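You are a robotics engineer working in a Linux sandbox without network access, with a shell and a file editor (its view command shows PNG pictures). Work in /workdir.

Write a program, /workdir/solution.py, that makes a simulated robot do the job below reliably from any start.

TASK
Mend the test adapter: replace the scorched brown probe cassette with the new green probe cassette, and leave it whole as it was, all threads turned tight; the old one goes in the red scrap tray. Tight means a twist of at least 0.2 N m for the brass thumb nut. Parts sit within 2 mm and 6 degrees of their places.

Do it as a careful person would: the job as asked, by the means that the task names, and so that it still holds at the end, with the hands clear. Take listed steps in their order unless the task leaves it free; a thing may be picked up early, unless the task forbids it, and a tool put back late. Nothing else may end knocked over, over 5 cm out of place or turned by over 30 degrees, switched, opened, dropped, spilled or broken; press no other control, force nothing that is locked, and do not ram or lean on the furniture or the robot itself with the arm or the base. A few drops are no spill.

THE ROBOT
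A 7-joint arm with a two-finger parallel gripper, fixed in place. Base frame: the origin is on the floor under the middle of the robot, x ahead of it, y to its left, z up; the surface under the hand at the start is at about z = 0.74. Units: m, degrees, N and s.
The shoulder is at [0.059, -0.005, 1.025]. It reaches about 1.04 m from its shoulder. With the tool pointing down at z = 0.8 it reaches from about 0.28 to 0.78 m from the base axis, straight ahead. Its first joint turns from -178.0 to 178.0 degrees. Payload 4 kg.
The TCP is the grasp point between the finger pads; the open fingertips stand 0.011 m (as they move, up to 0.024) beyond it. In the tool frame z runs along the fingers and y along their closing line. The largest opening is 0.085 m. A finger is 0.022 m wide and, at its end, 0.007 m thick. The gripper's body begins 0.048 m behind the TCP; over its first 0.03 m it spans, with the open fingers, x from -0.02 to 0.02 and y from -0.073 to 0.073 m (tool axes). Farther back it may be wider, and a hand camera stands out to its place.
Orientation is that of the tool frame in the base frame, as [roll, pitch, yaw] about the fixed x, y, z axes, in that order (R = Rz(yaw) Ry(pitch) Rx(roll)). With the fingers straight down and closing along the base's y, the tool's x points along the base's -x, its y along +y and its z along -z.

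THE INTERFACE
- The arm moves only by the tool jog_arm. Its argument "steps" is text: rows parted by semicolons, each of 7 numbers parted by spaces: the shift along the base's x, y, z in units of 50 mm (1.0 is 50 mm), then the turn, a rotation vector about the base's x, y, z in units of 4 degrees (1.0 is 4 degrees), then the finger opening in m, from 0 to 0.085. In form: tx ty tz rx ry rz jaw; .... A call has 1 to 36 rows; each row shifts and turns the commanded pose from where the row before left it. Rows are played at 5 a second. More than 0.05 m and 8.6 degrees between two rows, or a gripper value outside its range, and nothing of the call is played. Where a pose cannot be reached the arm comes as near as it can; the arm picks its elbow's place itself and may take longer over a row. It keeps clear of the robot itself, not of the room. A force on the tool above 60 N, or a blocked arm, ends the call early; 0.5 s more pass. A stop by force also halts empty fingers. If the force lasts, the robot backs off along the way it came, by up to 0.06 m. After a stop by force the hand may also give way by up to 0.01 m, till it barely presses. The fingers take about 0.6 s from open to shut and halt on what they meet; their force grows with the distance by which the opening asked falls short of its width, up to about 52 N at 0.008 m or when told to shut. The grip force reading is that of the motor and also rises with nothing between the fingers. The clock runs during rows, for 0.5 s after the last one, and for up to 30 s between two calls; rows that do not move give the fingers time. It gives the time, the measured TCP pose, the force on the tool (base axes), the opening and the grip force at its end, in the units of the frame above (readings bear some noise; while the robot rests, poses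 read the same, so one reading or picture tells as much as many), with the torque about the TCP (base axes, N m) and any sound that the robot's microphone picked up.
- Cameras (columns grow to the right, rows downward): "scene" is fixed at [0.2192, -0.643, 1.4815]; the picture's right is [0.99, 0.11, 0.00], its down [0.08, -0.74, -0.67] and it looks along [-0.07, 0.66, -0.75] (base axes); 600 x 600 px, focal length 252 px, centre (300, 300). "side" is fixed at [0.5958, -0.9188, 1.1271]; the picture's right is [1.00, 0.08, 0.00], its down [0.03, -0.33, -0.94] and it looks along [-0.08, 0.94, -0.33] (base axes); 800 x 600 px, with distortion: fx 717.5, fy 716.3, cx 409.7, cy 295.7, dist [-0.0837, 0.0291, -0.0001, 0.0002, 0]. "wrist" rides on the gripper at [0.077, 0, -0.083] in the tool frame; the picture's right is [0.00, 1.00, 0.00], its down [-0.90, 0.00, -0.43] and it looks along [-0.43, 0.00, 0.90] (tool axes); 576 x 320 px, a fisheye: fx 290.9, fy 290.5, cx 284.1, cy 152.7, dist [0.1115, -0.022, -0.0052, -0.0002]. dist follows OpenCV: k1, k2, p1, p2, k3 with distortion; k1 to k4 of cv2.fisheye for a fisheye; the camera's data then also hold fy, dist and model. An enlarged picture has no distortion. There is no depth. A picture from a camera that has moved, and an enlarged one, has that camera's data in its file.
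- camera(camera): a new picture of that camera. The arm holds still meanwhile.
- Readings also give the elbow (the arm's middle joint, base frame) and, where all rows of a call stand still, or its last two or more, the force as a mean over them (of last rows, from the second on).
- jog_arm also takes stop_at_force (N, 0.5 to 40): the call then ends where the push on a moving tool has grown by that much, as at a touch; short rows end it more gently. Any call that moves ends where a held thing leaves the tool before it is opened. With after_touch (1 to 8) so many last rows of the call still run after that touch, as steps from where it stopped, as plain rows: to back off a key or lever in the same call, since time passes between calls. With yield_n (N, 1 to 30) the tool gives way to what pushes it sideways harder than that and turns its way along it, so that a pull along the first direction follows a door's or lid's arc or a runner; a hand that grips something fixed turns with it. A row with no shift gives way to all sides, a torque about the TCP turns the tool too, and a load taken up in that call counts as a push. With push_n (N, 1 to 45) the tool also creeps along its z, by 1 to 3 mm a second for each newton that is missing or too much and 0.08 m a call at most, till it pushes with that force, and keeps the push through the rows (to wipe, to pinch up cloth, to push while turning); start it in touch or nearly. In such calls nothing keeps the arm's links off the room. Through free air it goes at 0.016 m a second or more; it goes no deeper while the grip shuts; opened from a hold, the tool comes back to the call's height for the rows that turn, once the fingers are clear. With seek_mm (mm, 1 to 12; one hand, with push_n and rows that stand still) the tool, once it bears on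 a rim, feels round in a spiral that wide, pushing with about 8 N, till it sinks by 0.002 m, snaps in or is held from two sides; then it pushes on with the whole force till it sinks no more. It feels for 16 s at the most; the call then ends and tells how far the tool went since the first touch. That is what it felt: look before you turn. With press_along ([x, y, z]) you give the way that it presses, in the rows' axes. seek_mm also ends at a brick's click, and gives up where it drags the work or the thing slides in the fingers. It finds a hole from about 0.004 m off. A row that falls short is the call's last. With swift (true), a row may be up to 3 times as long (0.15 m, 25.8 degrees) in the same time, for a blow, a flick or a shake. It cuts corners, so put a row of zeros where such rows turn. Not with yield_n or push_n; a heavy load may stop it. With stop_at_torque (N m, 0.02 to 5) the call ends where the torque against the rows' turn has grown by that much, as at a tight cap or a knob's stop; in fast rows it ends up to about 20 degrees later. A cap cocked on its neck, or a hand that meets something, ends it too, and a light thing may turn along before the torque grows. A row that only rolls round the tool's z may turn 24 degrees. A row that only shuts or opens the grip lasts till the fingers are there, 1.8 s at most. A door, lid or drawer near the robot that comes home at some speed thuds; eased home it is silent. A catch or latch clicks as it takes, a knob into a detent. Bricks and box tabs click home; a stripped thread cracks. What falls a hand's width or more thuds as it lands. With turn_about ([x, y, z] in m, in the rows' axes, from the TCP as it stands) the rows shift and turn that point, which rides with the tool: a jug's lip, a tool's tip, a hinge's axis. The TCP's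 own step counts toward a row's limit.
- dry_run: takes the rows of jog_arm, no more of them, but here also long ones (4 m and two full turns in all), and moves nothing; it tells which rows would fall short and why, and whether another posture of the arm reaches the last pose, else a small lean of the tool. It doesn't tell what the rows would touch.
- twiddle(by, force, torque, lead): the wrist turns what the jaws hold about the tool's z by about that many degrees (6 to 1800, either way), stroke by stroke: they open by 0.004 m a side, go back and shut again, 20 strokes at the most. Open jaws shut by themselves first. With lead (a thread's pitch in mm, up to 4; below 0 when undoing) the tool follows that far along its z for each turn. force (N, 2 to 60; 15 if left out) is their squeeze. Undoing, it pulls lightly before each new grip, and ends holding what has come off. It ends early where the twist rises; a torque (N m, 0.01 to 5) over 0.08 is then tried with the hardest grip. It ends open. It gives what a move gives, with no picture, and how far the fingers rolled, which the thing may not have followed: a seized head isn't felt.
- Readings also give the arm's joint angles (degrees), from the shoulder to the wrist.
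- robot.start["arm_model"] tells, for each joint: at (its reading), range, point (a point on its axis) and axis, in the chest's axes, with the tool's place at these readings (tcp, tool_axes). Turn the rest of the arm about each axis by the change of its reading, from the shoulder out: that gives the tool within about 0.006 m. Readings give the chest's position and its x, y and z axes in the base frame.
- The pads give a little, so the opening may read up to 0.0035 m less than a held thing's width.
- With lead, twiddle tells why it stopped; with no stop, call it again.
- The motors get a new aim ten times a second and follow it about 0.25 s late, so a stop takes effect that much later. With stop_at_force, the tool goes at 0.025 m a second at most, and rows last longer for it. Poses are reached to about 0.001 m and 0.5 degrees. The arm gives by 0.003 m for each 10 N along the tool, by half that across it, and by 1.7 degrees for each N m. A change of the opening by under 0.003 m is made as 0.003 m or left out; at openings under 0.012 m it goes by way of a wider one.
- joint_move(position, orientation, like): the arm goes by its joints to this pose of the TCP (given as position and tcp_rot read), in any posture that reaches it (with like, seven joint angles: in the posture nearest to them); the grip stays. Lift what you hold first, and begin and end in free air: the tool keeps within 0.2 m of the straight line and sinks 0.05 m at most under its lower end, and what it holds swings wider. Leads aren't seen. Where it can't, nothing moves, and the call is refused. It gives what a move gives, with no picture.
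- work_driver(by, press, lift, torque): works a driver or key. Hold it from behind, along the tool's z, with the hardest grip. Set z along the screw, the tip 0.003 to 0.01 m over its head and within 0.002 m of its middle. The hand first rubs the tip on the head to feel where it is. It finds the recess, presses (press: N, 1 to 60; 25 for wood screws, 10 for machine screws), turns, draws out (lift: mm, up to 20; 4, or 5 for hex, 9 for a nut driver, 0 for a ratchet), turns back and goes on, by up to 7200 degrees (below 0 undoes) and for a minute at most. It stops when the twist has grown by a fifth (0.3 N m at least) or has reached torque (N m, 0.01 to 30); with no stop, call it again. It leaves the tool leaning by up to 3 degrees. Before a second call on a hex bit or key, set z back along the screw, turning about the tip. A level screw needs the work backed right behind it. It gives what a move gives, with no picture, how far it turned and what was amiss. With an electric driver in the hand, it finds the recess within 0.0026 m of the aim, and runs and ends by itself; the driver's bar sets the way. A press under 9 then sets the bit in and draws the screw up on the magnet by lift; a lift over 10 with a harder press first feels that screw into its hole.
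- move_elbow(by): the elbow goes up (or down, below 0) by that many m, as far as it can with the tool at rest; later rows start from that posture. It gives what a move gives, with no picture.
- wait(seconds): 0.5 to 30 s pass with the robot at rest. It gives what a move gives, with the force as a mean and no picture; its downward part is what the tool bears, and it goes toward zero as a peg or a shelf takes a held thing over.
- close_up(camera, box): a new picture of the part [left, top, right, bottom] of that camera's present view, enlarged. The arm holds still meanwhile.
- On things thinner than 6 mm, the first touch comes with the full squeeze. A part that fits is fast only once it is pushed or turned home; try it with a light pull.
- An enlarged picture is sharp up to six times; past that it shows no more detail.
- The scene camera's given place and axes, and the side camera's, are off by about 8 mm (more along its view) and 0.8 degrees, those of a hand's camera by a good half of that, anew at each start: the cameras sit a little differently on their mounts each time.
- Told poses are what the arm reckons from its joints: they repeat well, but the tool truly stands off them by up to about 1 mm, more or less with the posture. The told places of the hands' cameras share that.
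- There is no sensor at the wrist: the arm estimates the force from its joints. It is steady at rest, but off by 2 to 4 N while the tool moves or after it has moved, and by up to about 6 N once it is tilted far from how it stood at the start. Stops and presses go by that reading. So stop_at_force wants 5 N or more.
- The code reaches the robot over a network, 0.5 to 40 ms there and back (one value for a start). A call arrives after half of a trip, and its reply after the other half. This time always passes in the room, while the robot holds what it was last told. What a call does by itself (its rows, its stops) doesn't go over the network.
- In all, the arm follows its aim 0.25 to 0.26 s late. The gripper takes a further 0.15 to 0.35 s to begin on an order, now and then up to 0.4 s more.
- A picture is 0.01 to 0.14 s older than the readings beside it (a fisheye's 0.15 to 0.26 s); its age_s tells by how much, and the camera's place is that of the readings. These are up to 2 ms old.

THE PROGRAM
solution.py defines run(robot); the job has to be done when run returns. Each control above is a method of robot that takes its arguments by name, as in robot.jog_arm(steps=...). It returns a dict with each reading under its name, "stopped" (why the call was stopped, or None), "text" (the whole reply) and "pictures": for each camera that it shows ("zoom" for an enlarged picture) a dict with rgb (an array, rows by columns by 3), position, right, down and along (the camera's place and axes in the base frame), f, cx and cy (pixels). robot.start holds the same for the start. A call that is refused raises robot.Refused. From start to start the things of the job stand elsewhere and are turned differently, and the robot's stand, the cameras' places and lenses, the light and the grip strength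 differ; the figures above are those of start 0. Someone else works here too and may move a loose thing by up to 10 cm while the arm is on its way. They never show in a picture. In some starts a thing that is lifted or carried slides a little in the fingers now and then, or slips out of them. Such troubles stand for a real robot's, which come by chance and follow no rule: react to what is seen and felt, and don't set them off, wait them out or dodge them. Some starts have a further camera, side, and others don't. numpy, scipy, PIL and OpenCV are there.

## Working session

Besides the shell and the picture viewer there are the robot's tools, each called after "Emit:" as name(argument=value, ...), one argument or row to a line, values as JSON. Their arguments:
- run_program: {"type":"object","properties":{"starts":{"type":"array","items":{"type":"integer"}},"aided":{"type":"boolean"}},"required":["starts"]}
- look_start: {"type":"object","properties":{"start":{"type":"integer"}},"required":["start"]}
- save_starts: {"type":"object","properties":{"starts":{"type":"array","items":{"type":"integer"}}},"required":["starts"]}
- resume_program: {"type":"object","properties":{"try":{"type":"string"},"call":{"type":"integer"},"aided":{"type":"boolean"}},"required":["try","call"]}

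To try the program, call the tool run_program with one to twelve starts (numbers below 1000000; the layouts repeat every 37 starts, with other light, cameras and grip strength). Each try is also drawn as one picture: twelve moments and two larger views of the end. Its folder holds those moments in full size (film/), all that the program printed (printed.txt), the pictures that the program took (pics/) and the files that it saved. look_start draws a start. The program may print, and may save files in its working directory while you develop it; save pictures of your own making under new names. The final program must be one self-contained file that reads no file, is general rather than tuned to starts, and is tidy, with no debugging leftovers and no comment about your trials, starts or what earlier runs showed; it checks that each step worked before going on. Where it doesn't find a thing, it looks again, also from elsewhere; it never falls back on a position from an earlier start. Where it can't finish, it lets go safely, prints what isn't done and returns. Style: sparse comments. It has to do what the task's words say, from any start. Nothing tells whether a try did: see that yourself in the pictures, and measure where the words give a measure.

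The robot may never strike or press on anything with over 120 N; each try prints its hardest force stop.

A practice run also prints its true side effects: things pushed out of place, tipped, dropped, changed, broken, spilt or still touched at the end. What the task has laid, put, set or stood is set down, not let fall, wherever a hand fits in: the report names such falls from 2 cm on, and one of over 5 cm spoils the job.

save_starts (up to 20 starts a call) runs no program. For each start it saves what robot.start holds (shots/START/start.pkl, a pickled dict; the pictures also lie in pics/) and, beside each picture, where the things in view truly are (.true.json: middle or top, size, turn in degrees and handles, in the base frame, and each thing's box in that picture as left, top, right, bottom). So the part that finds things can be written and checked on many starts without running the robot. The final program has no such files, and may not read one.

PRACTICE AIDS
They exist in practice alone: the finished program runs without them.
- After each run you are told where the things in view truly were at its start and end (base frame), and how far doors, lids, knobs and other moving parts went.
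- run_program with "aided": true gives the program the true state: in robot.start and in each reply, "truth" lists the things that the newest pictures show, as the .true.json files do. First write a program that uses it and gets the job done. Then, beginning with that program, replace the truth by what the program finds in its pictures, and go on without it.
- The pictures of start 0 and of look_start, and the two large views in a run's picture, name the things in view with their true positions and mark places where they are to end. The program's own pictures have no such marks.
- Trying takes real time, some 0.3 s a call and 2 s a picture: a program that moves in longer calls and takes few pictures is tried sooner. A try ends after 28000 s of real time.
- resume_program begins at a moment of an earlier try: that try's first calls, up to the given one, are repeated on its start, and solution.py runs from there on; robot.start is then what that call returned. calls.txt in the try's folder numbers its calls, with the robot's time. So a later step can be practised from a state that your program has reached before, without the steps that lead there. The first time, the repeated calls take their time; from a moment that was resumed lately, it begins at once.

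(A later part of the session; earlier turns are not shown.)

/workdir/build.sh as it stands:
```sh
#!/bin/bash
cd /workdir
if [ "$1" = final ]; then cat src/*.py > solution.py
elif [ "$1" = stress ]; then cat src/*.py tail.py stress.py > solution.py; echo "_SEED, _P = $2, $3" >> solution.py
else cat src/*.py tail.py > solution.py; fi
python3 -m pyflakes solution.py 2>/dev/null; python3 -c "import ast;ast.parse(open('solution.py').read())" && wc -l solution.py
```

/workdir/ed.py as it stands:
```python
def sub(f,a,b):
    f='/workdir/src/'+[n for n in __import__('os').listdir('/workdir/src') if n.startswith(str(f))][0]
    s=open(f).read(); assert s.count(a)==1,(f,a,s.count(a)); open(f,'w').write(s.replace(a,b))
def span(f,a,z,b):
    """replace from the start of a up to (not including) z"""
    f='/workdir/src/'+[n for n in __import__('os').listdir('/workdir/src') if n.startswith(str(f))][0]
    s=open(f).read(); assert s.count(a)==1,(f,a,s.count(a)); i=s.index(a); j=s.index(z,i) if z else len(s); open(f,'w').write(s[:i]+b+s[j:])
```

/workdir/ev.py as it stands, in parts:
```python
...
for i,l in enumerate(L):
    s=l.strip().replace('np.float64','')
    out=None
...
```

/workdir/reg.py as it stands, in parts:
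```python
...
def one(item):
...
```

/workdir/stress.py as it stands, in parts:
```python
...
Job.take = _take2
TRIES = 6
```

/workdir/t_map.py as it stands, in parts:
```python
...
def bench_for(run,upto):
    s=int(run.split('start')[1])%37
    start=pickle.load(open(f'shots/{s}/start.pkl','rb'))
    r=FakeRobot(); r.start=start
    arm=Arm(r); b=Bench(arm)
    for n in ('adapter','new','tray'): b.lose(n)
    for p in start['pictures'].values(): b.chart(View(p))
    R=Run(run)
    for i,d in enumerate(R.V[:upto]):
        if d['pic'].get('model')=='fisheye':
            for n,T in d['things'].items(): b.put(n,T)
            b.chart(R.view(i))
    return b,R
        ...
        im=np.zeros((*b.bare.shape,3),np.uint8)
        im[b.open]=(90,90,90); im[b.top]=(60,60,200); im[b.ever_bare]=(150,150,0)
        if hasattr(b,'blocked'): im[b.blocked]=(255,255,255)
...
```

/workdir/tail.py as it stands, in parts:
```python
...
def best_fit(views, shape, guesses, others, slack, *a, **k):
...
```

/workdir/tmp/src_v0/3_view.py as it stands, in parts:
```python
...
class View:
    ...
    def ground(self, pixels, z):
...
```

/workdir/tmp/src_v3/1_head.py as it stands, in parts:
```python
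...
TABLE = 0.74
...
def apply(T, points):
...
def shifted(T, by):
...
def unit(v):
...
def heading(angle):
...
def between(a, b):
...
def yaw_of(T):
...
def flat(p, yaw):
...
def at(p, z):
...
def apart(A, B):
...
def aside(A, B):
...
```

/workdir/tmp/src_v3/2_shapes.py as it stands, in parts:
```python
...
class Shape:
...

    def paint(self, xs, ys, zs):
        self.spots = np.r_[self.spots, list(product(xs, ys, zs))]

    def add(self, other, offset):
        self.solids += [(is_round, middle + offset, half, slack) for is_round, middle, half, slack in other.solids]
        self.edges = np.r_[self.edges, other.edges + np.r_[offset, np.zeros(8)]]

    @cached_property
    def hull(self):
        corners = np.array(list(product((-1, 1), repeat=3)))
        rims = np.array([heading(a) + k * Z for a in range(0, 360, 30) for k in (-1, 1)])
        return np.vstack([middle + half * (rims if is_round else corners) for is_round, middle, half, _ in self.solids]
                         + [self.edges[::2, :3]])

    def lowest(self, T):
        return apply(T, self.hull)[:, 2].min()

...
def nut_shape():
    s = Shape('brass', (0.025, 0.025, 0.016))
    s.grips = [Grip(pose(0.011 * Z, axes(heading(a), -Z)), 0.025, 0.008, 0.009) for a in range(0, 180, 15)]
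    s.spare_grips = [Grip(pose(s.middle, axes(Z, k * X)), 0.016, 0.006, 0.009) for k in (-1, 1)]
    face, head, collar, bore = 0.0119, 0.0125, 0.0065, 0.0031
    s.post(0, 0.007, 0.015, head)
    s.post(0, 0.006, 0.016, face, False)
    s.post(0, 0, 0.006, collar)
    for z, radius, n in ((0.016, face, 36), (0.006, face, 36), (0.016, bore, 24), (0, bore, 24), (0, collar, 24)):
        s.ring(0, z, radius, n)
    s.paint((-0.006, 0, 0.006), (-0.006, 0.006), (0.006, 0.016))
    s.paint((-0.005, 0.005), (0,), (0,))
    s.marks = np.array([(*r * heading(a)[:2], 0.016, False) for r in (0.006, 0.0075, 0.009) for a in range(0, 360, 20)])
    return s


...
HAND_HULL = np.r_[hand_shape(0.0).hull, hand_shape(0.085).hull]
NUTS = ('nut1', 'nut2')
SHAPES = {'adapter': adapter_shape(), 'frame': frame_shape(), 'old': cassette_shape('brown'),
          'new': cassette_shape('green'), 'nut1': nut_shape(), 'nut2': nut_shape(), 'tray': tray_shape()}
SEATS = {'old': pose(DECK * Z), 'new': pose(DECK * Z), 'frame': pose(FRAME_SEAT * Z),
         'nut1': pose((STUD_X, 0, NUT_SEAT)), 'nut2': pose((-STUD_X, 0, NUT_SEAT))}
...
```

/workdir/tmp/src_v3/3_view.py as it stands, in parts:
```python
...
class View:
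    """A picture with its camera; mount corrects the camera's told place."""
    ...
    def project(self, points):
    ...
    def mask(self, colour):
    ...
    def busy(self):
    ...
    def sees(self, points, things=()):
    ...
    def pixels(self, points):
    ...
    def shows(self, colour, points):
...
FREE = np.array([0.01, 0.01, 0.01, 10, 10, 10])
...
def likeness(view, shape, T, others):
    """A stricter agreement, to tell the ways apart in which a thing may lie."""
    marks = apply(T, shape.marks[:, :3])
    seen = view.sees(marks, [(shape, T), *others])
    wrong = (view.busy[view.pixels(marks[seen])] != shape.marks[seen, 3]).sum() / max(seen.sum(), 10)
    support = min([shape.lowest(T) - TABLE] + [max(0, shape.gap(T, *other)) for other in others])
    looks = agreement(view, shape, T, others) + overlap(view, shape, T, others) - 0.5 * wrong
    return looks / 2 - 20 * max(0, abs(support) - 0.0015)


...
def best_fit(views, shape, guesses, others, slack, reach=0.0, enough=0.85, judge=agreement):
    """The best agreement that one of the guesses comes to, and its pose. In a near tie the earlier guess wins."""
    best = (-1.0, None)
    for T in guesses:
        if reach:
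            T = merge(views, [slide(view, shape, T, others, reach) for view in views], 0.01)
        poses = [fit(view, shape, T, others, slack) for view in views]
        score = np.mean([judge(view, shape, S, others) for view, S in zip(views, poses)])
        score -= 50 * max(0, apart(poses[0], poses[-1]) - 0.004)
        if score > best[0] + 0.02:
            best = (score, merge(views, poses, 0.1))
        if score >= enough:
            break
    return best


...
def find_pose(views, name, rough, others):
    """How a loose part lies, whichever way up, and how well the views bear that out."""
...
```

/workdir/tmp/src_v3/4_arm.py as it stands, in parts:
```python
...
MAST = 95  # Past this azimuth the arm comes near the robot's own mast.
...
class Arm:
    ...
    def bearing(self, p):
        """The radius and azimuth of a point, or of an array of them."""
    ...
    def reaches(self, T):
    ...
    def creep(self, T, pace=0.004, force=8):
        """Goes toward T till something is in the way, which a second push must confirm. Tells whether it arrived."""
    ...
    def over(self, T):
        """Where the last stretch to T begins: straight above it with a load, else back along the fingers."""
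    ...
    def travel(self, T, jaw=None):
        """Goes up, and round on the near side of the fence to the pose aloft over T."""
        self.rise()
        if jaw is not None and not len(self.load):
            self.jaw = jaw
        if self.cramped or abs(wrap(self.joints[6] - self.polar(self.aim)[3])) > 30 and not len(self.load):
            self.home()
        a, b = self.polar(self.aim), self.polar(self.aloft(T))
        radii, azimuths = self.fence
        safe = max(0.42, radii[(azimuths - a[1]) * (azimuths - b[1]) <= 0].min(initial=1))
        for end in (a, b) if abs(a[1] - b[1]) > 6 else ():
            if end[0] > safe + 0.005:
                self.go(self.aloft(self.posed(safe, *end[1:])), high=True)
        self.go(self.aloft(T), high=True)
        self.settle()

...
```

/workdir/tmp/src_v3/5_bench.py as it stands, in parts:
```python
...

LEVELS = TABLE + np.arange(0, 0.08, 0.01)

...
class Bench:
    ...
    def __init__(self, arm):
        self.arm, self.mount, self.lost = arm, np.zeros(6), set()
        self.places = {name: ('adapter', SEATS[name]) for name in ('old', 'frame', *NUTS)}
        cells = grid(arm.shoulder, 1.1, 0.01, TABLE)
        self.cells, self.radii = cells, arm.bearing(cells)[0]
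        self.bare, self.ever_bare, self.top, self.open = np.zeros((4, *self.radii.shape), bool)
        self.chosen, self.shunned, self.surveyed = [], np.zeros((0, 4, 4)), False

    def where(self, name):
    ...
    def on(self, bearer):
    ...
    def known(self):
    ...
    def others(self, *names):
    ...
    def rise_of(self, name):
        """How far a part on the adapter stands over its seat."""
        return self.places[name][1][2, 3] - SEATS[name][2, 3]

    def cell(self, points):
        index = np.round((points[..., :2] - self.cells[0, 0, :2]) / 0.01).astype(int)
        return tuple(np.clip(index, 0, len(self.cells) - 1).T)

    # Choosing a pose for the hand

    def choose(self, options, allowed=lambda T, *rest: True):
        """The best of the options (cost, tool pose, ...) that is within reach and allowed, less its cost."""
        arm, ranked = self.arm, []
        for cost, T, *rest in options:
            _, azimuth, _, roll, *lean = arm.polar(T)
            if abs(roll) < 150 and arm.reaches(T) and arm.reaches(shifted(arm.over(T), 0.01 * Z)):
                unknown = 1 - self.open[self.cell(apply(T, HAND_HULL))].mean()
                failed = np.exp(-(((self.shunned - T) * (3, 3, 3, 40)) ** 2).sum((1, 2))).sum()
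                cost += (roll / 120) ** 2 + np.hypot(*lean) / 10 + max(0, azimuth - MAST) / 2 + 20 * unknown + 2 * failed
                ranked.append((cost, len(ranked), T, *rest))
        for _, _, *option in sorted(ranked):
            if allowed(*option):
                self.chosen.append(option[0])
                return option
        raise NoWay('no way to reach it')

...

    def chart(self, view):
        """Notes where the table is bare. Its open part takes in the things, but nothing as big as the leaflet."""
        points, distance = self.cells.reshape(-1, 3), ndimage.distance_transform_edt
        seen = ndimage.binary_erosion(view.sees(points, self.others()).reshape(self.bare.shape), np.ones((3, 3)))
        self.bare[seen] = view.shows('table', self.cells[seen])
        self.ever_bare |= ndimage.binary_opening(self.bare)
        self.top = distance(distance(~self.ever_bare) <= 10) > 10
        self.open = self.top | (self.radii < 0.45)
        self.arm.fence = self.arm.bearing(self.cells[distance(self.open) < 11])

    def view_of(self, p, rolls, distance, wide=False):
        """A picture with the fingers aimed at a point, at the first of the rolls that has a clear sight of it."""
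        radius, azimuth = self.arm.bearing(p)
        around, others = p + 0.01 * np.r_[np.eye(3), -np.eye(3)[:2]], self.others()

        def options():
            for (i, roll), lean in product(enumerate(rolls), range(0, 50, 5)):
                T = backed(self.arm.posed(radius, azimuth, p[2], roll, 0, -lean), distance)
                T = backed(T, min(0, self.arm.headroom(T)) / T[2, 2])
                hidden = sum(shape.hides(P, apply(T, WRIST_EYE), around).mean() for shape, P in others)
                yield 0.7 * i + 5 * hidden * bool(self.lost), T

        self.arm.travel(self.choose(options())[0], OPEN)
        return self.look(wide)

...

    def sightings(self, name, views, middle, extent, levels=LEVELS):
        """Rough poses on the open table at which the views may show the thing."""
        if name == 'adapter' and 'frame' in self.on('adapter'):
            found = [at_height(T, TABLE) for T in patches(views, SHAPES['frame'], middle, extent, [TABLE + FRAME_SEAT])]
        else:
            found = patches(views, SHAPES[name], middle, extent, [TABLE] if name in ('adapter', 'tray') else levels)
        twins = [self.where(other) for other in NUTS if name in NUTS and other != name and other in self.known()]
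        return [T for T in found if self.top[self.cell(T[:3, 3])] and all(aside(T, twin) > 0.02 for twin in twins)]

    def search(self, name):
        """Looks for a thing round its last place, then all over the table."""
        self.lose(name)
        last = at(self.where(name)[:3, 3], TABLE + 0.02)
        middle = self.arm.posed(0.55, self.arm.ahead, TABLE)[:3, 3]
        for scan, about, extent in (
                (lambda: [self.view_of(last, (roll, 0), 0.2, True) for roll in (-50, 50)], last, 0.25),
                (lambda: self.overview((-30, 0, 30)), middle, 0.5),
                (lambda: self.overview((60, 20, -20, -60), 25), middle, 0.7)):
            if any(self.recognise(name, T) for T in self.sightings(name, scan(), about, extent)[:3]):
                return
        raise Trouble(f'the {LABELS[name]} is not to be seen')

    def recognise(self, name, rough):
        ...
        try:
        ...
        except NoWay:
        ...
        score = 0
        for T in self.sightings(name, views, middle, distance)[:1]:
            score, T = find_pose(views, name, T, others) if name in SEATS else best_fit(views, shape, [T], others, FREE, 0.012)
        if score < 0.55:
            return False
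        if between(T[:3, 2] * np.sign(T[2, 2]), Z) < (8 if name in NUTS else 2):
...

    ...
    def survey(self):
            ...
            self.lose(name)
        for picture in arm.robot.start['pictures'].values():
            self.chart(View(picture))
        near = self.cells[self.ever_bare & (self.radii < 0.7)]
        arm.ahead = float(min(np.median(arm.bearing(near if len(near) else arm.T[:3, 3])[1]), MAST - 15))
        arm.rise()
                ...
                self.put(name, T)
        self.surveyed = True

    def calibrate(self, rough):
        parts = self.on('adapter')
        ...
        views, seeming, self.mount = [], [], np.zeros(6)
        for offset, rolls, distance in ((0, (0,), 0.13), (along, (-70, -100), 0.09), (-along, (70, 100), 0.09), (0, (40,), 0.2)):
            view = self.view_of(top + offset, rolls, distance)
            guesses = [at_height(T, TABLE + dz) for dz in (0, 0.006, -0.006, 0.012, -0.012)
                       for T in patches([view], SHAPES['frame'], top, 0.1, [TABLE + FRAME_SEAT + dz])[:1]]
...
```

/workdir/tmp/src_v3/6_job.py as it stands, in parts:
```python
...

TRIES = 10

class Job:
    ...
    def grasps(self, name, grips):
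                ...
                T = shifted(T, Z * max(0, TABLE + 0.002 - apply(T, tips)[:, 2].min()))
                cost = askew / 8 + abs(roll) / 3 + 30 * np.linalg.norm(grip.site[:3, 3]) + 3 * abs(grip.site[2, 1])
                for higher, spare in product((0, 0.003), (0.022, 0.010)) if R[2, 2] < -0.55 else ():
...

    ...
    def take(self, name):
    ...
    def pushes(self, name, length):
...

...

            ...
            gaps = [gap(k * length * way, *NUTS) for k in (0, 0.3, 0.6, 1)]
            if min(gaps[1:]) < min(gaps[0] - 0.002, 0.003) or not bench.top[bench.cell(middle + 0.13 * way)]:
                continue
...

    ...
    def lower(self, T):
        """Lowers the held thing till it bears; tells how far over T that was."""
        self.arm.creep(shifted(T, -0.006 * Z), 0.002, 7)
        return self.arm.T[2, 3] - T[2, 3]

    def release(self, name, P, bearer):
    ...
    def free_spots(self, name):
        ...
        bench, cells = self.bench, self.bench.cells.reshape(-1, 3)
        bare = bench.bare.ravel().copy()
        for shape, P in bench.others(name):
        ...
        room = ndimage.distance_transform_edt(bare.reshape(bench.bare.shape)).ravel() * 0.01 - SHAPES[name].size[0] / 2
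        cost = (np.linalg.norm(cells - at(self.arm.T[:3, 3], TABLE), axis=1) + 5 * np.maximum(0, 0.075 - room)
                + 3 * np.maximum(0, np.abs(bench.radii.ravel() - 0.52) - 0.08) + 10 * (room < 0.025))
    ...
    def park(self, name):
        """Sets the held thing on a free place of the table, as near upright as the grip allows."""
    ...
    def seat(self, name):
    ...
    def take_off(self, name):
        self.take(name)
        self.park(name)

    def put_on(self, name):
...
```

```bash
cd /workdir && python3 - <<'E'
from ed import *
# nut looks
sub(2,"""    s.paint((-0.005, 0.005), (0,), (0,))
""","""    s.paint((-0.005, 0.005), (0,), (0,))
    s.spots = np.r_[s.spots, [at(head * heading(a), 0.011) for a in range(0, 360, 20)]]
""")
sub(3,"""    wrong = (view.busy[view.pixels(marks[seen])] != shape.marks[seen, 3]).sum() / max(seen.sum(), 10)
""","""    wrong = (view.busy[view.pixels(marks[seen])] != shape.marks[seen, 3]).sum() / max(seen.sum(), 10)
    wrong *= min(1, 2 * abs(unit(T[:3, 3] - view.eye) @ T[:3, 2])) ** 2
""")
sub(3,"""        score -= 50 * max(0, apart(poses[0], poses[-1]) - 0.004)
""","""        score -= 50 * max(0, apart(poses[0], poses[-1]) - 0.004)
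        score -= 0.01 * max(0, between(poses[0][:3, 2], poses[-1][:3, 2]) - 8)
""")
# map
span(5,"        self.bare, self.ever_bare, self.top, self.open =","        self.chosen","""        self.bare, self.low, self.top, self.open = np.zeros((4, *self.radii.shape), bool)
        self.depth = np.zeros(self.radii.shape)
""")
span(5,"    def cell(self, points):","    # Choosing a pose",'''    # The map of the table

    def cell(self, points):
        index = np.round((points[..., :2] - self.cells[0, 0, :2]) / 0.01).astype(int)
        return tuple(np.clip(index, 0, len(self.cells) - 1).T)

    def footprints(self, margin, *but):
        points, near = self.cells.reshape(-1, 3), np.zeros(self.bare.size, bool)
        for shape, T in self.others(*self.on('hand'), *but):
            near |= shape.distance(flat(at(T[:3, 3], TABLE), yaw_of(T)), points) < margin
        return near.reshape(self.bare.shape)

    def chart(self, *views):
        """Notes where the table is bare. Its open part takes in the things, but not the leaflet nor what is unseen."""
        distance = ndimage.distance_transform_edt
        for view in views:
            seen = view.sees(self.cells.reshape(-1, 3), self.others()).reshape(self.bare.shape)
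            seen = ndimage.binary_erosion(seen, np.ones((3, 3)))
            self.bare[seen] = view.shows('table', self.cells[seen])
            self.low |= ndimage.binary_opening(self.bare)
        self.low |= self.footprints(0.02)
        labels = ndimage.label(self.low)[0]
        off = distance(labels != 1 + np.bincount(labels.ravel(), minlength=2)[1:].argmax())
        self.top, self.open = (distance(off <= gap) > gap for gap in (10, 3 if self.surveyed else 10))
        free = self.open | (self.radii < 0.45)
        self.depth = 0.01 * distance(~free)
        self.arm.fence = self.arm.bearing(self.cells[distance(free) < 11])

    def trespass(self, T):
        """How deep the hand gets into what is not open, at T or on its way out to there."""
        hull = apply(T, np.r_[HAND_HULL, self.arm.load])
        way = np.outer(np.arange(0, 0.25, 0.05), heading(self.arm.bearing(T[:3, 3])[1]))
        return self.depth[self.cell(hull[hull[:, 2] < TALL, None] - way)].max(initial=0)

''')
span(5,"            if abs(roll) < 150 and arm.reaches(T)","        for _, _, *option in sorted","""            if abs(roll) > 150 or not (arm.reaches(T) and arm.reaches(shifted(arm.over(T), 0.01 * Z))):
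                continue
            depth = self.trespass(T)
            cost += (roll / 120) ** 2 + np.hypot(*lean) / 10 + max(0, azimuth - MAST) / 2 + 80 * depth
            cost += 2 * np.exp(-(((self.shunned - T) * (3, 3, 3, 40)) ** 2).sum((1, 2))).sum()
            if depth < 0.075:
                ranked.append((cost, len(ranked), T, *rest))
""")
span(5,"""    def chart(self, view):
        \"\"\"Notes where the table is bare. Its open part takes in the things, but nothing""","    def view_of","")
sub(5,"LEVELS = TABLE + np.arange(0, 0.08, 0.01)","LEVELS, TALL = TABLE + np.arange(0, 0.08, 0.01), TABLE + 0.29")
span(5,"        twins = [self.where(other)","    def search(",'''        ground = (self.top if name in ('adapter', 'new', 'tray') else self.open) & (self.radii < 0.95)
        return [T for T in found if ground[self.cell(T[:3, 3])] and not self.is_twin(name, T)]

    def is_twin(self, name, T):
        """Whether a nut seen at T is the other one."""
        twins = set(NUTS) & set(self.known()) - {name} if name in NUTS else ()
        return any(aside(T, self.where(twin)) < 0.015 for twin in twins)

''')
sub(5,"""            score, T = find_pose(views, name, T, others) if name in SEATS else best_fit(views, shape, [T], others, FREE, 0.012)
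        if score < 0.55:
""","""            if name in SEATS:
                score, T = find_pose(views, name, T, others)
            else:
                score, T = best_fit(views, shape, [T], others, FREE, 0.012)
        if score < 0.55 or self.is_twin(name, T):
""")
sub(5,"""        for picture in arm.robot.start['pictures'].values():
            self.chart(View(picture))
        near = self.cells[self.ever_bare & (self.radii < 0.7)]
""","""        self.chart(*map(View, arm.robot.start['pictures'].values()))
        near = self.cells[self.low & (self.radii < 0.7)]
""")
sub(5,"""        self.surveyed = True
""","""        self.surveyed = True
        self.chart()
""")
sub(5,"""        for offset, rolls, distance in ((0, (0,), 0.13), (along, (-70, -100), 0.09), (-along, (70, 100), 0.09), (0, (40,), 0.2)):
""","""        for offset, rolls, distance in ((0, (0,), 0.13), (along, (-70, -100), 0.09), (-along, (70, 100), 0.09),
                                        (0, (40,), 0.2)):
""")
span(4,"        safe = max(0.42, radii[","            if end[0] > safe","""        safe = max(0.42, radii[np.abs(2 * azimuths - a[1] - b[1]) < abs(a[1] - b[1]) + 2].min(initial=1))
        for end in (a, b) if abs(a[1] - b[1]) > 6 or abs(a[3] - b[3]) > 20 else ():
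""")
span(6,"        bare = bench.bare.ravel().copy()","        cost = (np.linalg","""        bare = bench.bare & bench.open & ~bench.footprints(0.008)
        room = 0.01 * ndimage.distance_transform_edt(bare).ravel() - SHAPES[name].size[0] / 2
""")
sub(6,"not bench.top[bench.cell(middle + 0.13 * way)]","not bench.open[bench.cell(middle + 0.13 * way)]")
sub(6,"cost = askew / 8 +","cost = askew / 5 +")
sub(6,'''        """Lowers the held thing till it bears; tells how far over T that was."""
        self.arm.creep(shifted(T, -0.006 * Z), 0.002, 7)
        return self.arm.T[2, 3] - T[2, 3]
''','''        """Lowers the held thing till it bears; tells how far over T that was."""
        return np.inf if self.arm.creep(shifted(T, -0.009 * Z), 0.002, 7) else self.arm.T[2, 3] - T[2, 3]
''')
sub(6,"""        self.take(name)
        self.seat(name)
""",'''        """Seats a part; one that came into the hand askew is set down straighter, to be taken anew."""
        self.take(name)
        try:
            self.seat(name)
        except NoWay:
            self.park(name)
''')
sub(6,"TRIES = 10","TRIES = 15")
E
sed -i 's/TRIES = 6/TRIES = 12/' stress.py
sed -i 's/im\[b.open\]=(90,90,90); im\[b.top\]=(60,60,200); im\[b.ever_bare\]=(150,150,0)/im[b.depth==0]=(90,90,90); im[b.top]=(0,200,200); im[b.open]=(60,60,200); im[b.low\&b.open]=(150,150,0)/; s/            b.chart(R.view(i))/            b.surveyed=i>3; b.chart(R.view(i))/' t_map.py
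./build.sh && python3 t_map.py 30:12 30:19 15:12 33:40 29:12 7:12; cat reg.py | head -60
```

```text
1729 solution.py
"""offline regression of recognise: python3 reg.py collect runs... | python3 reg.py test [filter] [-v]"""
import sys,re,os,time
from ld import *
from multiprocessing import Pool
DB='tmp/recs.pkl'
def collect(runs):
    db=pickle.load(open(DB,'rb')) if os.path.exists(DB) else {}
    for d in runs:
        run=os.path.basename(d)
        if not os.path.exists(d+'/shots.pkl'): continue
        R=Run(run); txt=open(d+'/log.txt').read(); seen=set()
        for m in re.finditer(r'> recognise (\w+) <(\S+) (\S+) (\S+) y(\S+) [^\n]*\n(?:(?!recognise)[\s\S])*?fit \[v(\d+) v(\d+)\]',txt):
            name=m[1]; p=np.array([float(m[k]) for k in (2,3,4)]); a,c=int(m[6]),int(m[7])
            tr=R.V[c]['truth'].get('nut' if name in NUTS else name,[])
            tr=[t for t in tr if np.linalg.norm(np.array(t[0])[:2]-p[:2])<0.06]
            t=min(tr,key=lambda t:np.linalg.norm(np.array(t[0])[:2]-p[:2])) if tr else None
            key=(name[:3],str(t))
            if key in seen: continue
            seen.add(key)
            db[f'{run}:{a}']=dict(run=run,name=name,rough=flat(p,float(m[5])),V=[R.V[a],R.V[c]],ids=(a,c),truth=t)
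    pickle.dump(db,open(DB,'wb')); print(len(db))
def setup(s):
    st=int(s['run'].split('start')[1])%37
    class Rb: start=pickle.load(open(f'shots/{st}/start.pkl','rb'))
    j=Job(Rb); b=j.bench; th=s['V'][0]['things']; b.places={}
    for n in ['adapter','tray']+[n for n in th if n not in('adapter','tray')]:
        if n in th: b.put(n,th[n],b.bearer_of(n,th[n]))
    b.top[:]=True; b.places[s['name']]=('table',np.eye(4)); b.lose(s['name'])
    R=Run.__new__(Run); R.V=s['V']; vs=[R.view(0),R.view(1)]; it=iter(vs*5)
    b.view_of=lambda *a,**k: next(it); j.arm.polar=lambda T,_p=j.arm.polar: _p(T)
    return j,b,vs
def one(item):
    key,s=item; j,b,vs=setup(s); t0=time.time(); name=s['name']
    g=Bench.recognise.__globals__; bf=g['best_fit']; sc=[]
    def bf2(*a,**k): r=bf(*a,**k); sc.append(r[0]); return r
    g['best_fit']=bf2
    ok=b.recognise(name,s['rough']); g['best_fit']=bf
    t=s['truth']; sc=max(sc,default=-9)
    if t is None: return (not ok),f"{key} {name} nothing there: {ok} {sc:.2f}"
    if not ok: return False,f"{key} {name} MISSED {sc:.2f} truth {t}"
    P=b.where(name); h=SHAPES[name].hull[:,2]; c=apply(P,(h.max()+h.min())/2*Z); e=(c-t[0])*1e3
    tilt=tilt_of(P); dt=tilt-t[2]
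    if name=='frame': dt=min(dt,180-tilt-t[2],key=abs)
    good=np.abs(e[:2]).max()<4.5 and abs(e[2])<3 and abs(dt)<8
    return good,f"{key} {name} {sc:.2f} err {e.round(1).tolist()} tilt {tilt:.0f}/{t[2]} z {t[0][2]} {b.places[name][0]} {time.time()-t0:.1f}s"
if __name__=='__main__':
    if sys.argv[1]=='collect': collect(sys.argv[2:])
    else:
        db=pickle.load(open(DB,'rb')); f=sys.argv[2] if len(sys.argv)>2 else ''
        items=[(k,s) for k,s in db.items() if re.search(f,k+' '+s['name'])]
        with Pool(2) as p: out=p.map(one,items,1)
        for g,l in out:
            if not g or '-v' in sys.argv: print('ok ' if g else 'BAD',l.replace('_start','_'))
        print(sum(g for g,_ in out),'of',len(out))
```

View /workdir/tmp/a.png

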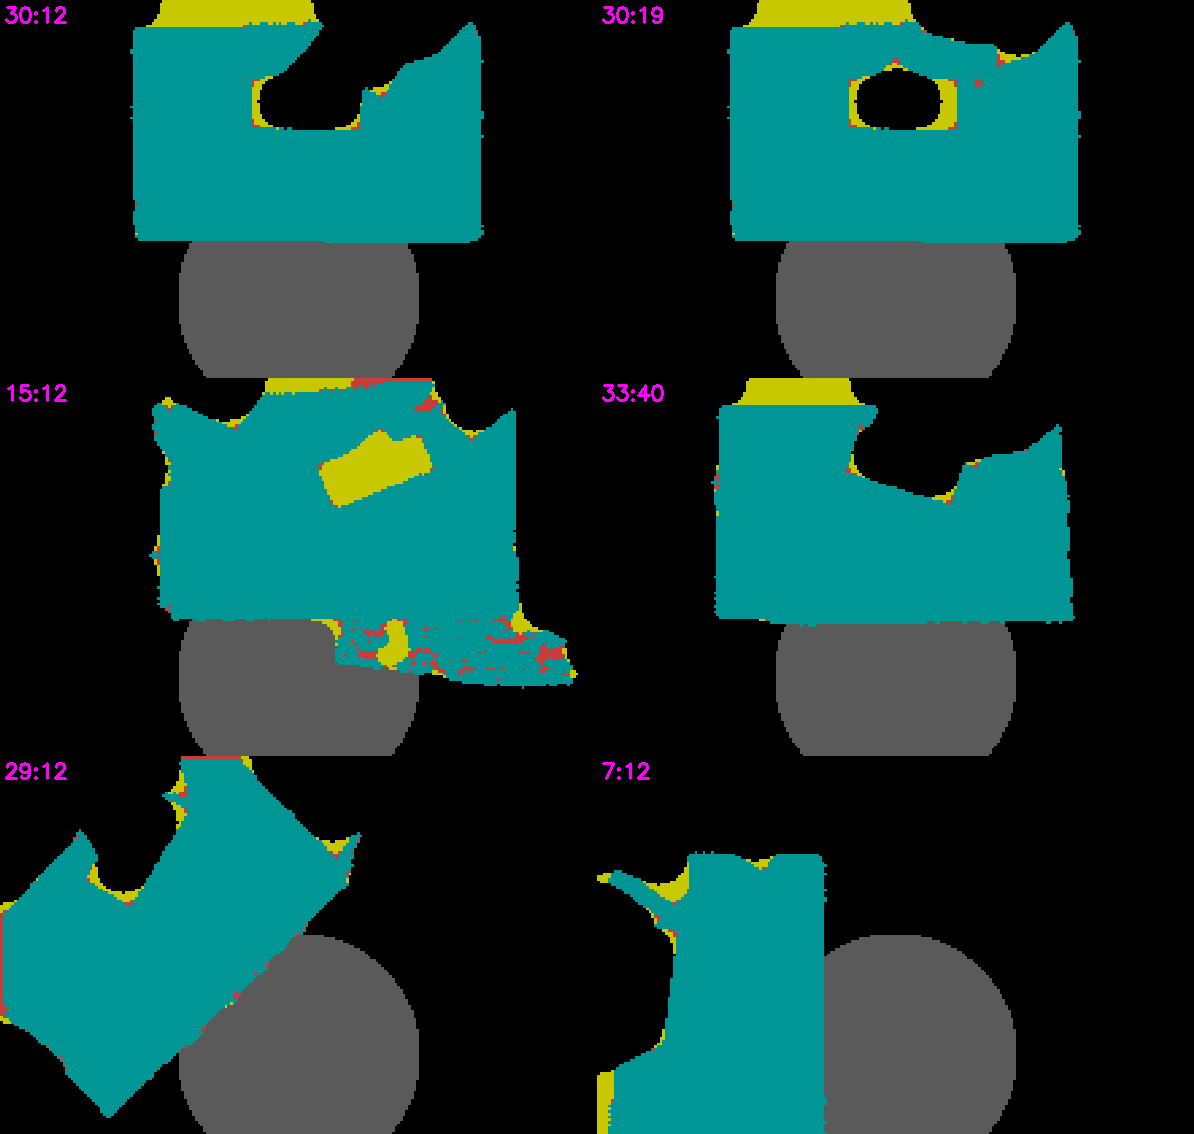

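```bash
cd /workdir && python3 - <<'E'
from ed import *
sub(5,"def footprints(self, margin, *but):","def footprints(self, margin):")
sub(5,"self.others(*self.on('hand'), *but):","self.others(*self.on('hand')):")
sub(5,"""        off = distance(labels != 1 + np.bincount(labels.ravel(), minlength=2)[1:].argmax())
""","""        off = distance(~self.low | (np.bincount(labels.ravel())[labels] < 200))
""")
E
sed -i 's/b.top\[:\]=True;/b.top[:]=True; b.open[:]=True;/' reg.py
export OMP_NUM_THREADS=1; python3 reg.py collect runs/019_* && time python3 reg.py test . 2>&1 | cut -c1-150
```

```text
149
BAD 016_10:13 nut1 0.60 err [-5.2, 1.6, -3.6] tilt 160/90 z 0.756 tray 6.7s
BAD 016_15:85 nut1 0.71 err [-0.9, 0.3, -0.7] tilt 180/157 z 0.819 table 6.6s
BAD 016_15:102 nut1 MISSED -9.00 truth ([0.606, -0.17, 0.748], -29.0, 0)
BAD 016_15:104 nut1 0.75 err [-1.1, -2.3, 2.2] tilt 159/90 z 0.753 table 6.7s
BAD 016_4:106 nut1 nothing there: True 0.62
BAD 016_4:131 nut2 MISSED 0.00 truth ([0.656, -0.009, 0.812], -88.0, 0)
BAD 016_8:15 nut1 MISSED -9.00 truth ([0.574, -0.003, 0.812], -58.0, 0)
BAD 019_30:24 adapter MISSED -0.22 truth ([0.426, -0.058, 0.778], -100.0, 0)
BAD 019_31:57 nut2 MISSED -9.00 truth ([0.542, 0.001, 0.814], 139.0, 45)
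BAD 019_7:94 nut1 nothing there: True 0.61
139 of 149
real	5m6.942s
user	10m2.667s
sys	0m1.834s
```

```bash
cd /workdir && python3 ev.py 31 | cut -c1-170 | grep -A6 DROP;  grep -n "v57 v58\|v55 v56" runs/019_start31/log.txt | sed -e 's/np.float64//g' | cut -c1-200; python3 ld.py 019_start31 2 0.8 -57 -58
```

```text
591 DROP nut2 
617 rec nut2 True [v57 v58] brass score 0.64 <0.5435 -0.0046 0.8088 y5.9 t46.3> TRUTH [([0.537, 0.028, 0.812], 100.0, 0), ([0.542, 0.001, 0.814], 139.0, 45)]
618 > put_on nut2
645 ! choose NoWay('no way to reach it')
650 > park nut2
670 > release nut2 <0.6498 0.1099 0.7400 y-169.4 t0.0> table
677 > put_on nut2
607:  < sightings nut2 [v55 v56] [0.5359, -0.0189, 0.76] 0.25 = [<0.5419 0.0021 0.8000 y0.0 t0.0> <0.7639 -0.0939 0.8100 y0.0 t0.0> <0.7609 -0.2619 0.8100 y0.0 t0.0> <0.5269 0.0531 0.7600 y0.0 t0.0> <
616:    < sightings nut2 [v57 v58] [0.5419, 0.0021, 0.808] 0.0725 = [<0.5389 0.0021 0.8000 y0.0 t0.0> <0.5239 0.0651 0.7400 y0.0 t0.0> <0.5059 -0.0609 0.7800 y0.0 t0.0> <0.5209 -0.0399 0.8100 y0.0 t0.
617:    fit [v57 v58] brass n 32 score 0.64 <0.5435 -0.0046 0.8088 y5.9 t46.3> d [6.5, -13.9, 23.4] (5.7s)
```

View /workdir/tmp/a.png

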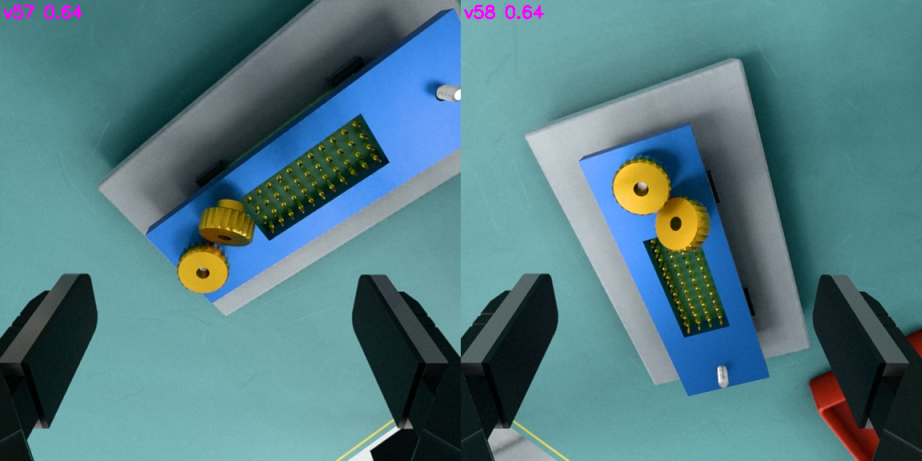

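```bash
cd /workdir && python3 - <<'E'
from ed import *
sub(3,"""    @cached_property
    def busy(self):""",'''    def blank(self, shape, T):
        """Takes a thing out of its colour's mask."""
        outline = cv2.convexHull(np.int32(self.project(apply(T, shape.hull))))
        inside = cv2.fillConvexPoly(np.zeros(self.size[::-1], np.uint8), outline, 1)
        self.mask(shape.colour)[ndimage.binary_dilation(inside, iterations=3)] = False

    @cached_property
    def busy(self):''')
sub(5,"""        if name == 'adapter' and 'frame' in self.on('adapter'):
""","""        for view, twin in product(views, self.twins(name)):
            view.blank(SHAPES[name], twin)
        if name == 'adapter' and 'frame' in self.on('adapter'):
""")
span(5,"        return [T for T in found if ground","    def search(","""        return [T for T in found if ground[self.cell(T[:3, 3])]]

""")
sub(5,"    def sightings(self",'''    def twins(self, name):
        return [self.where(other) for other in self.known() if other != name and {name, other} == set(NUTS)]

    def sightings(self''')
sub(5,"if score < 0.55 or self.is_twin(name, T):","if score < 0.55 or any(apart(T, twin) < 0.012 for twin in self.twins(name)):")
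sub(5," if other != name and {name, other} == set(NUTS)]"," if {name, other} == set(NUTS)]")
E
export OMP_NUM_THREADS=1; python3 reg.py test "019_31|016_15|016_8|016_4:1|019_7:9|019_34" 2>&1 | cut -c1-150; ./build.sh stress 12 0.5
```

```text
0 of 0
1767 solution.py
```

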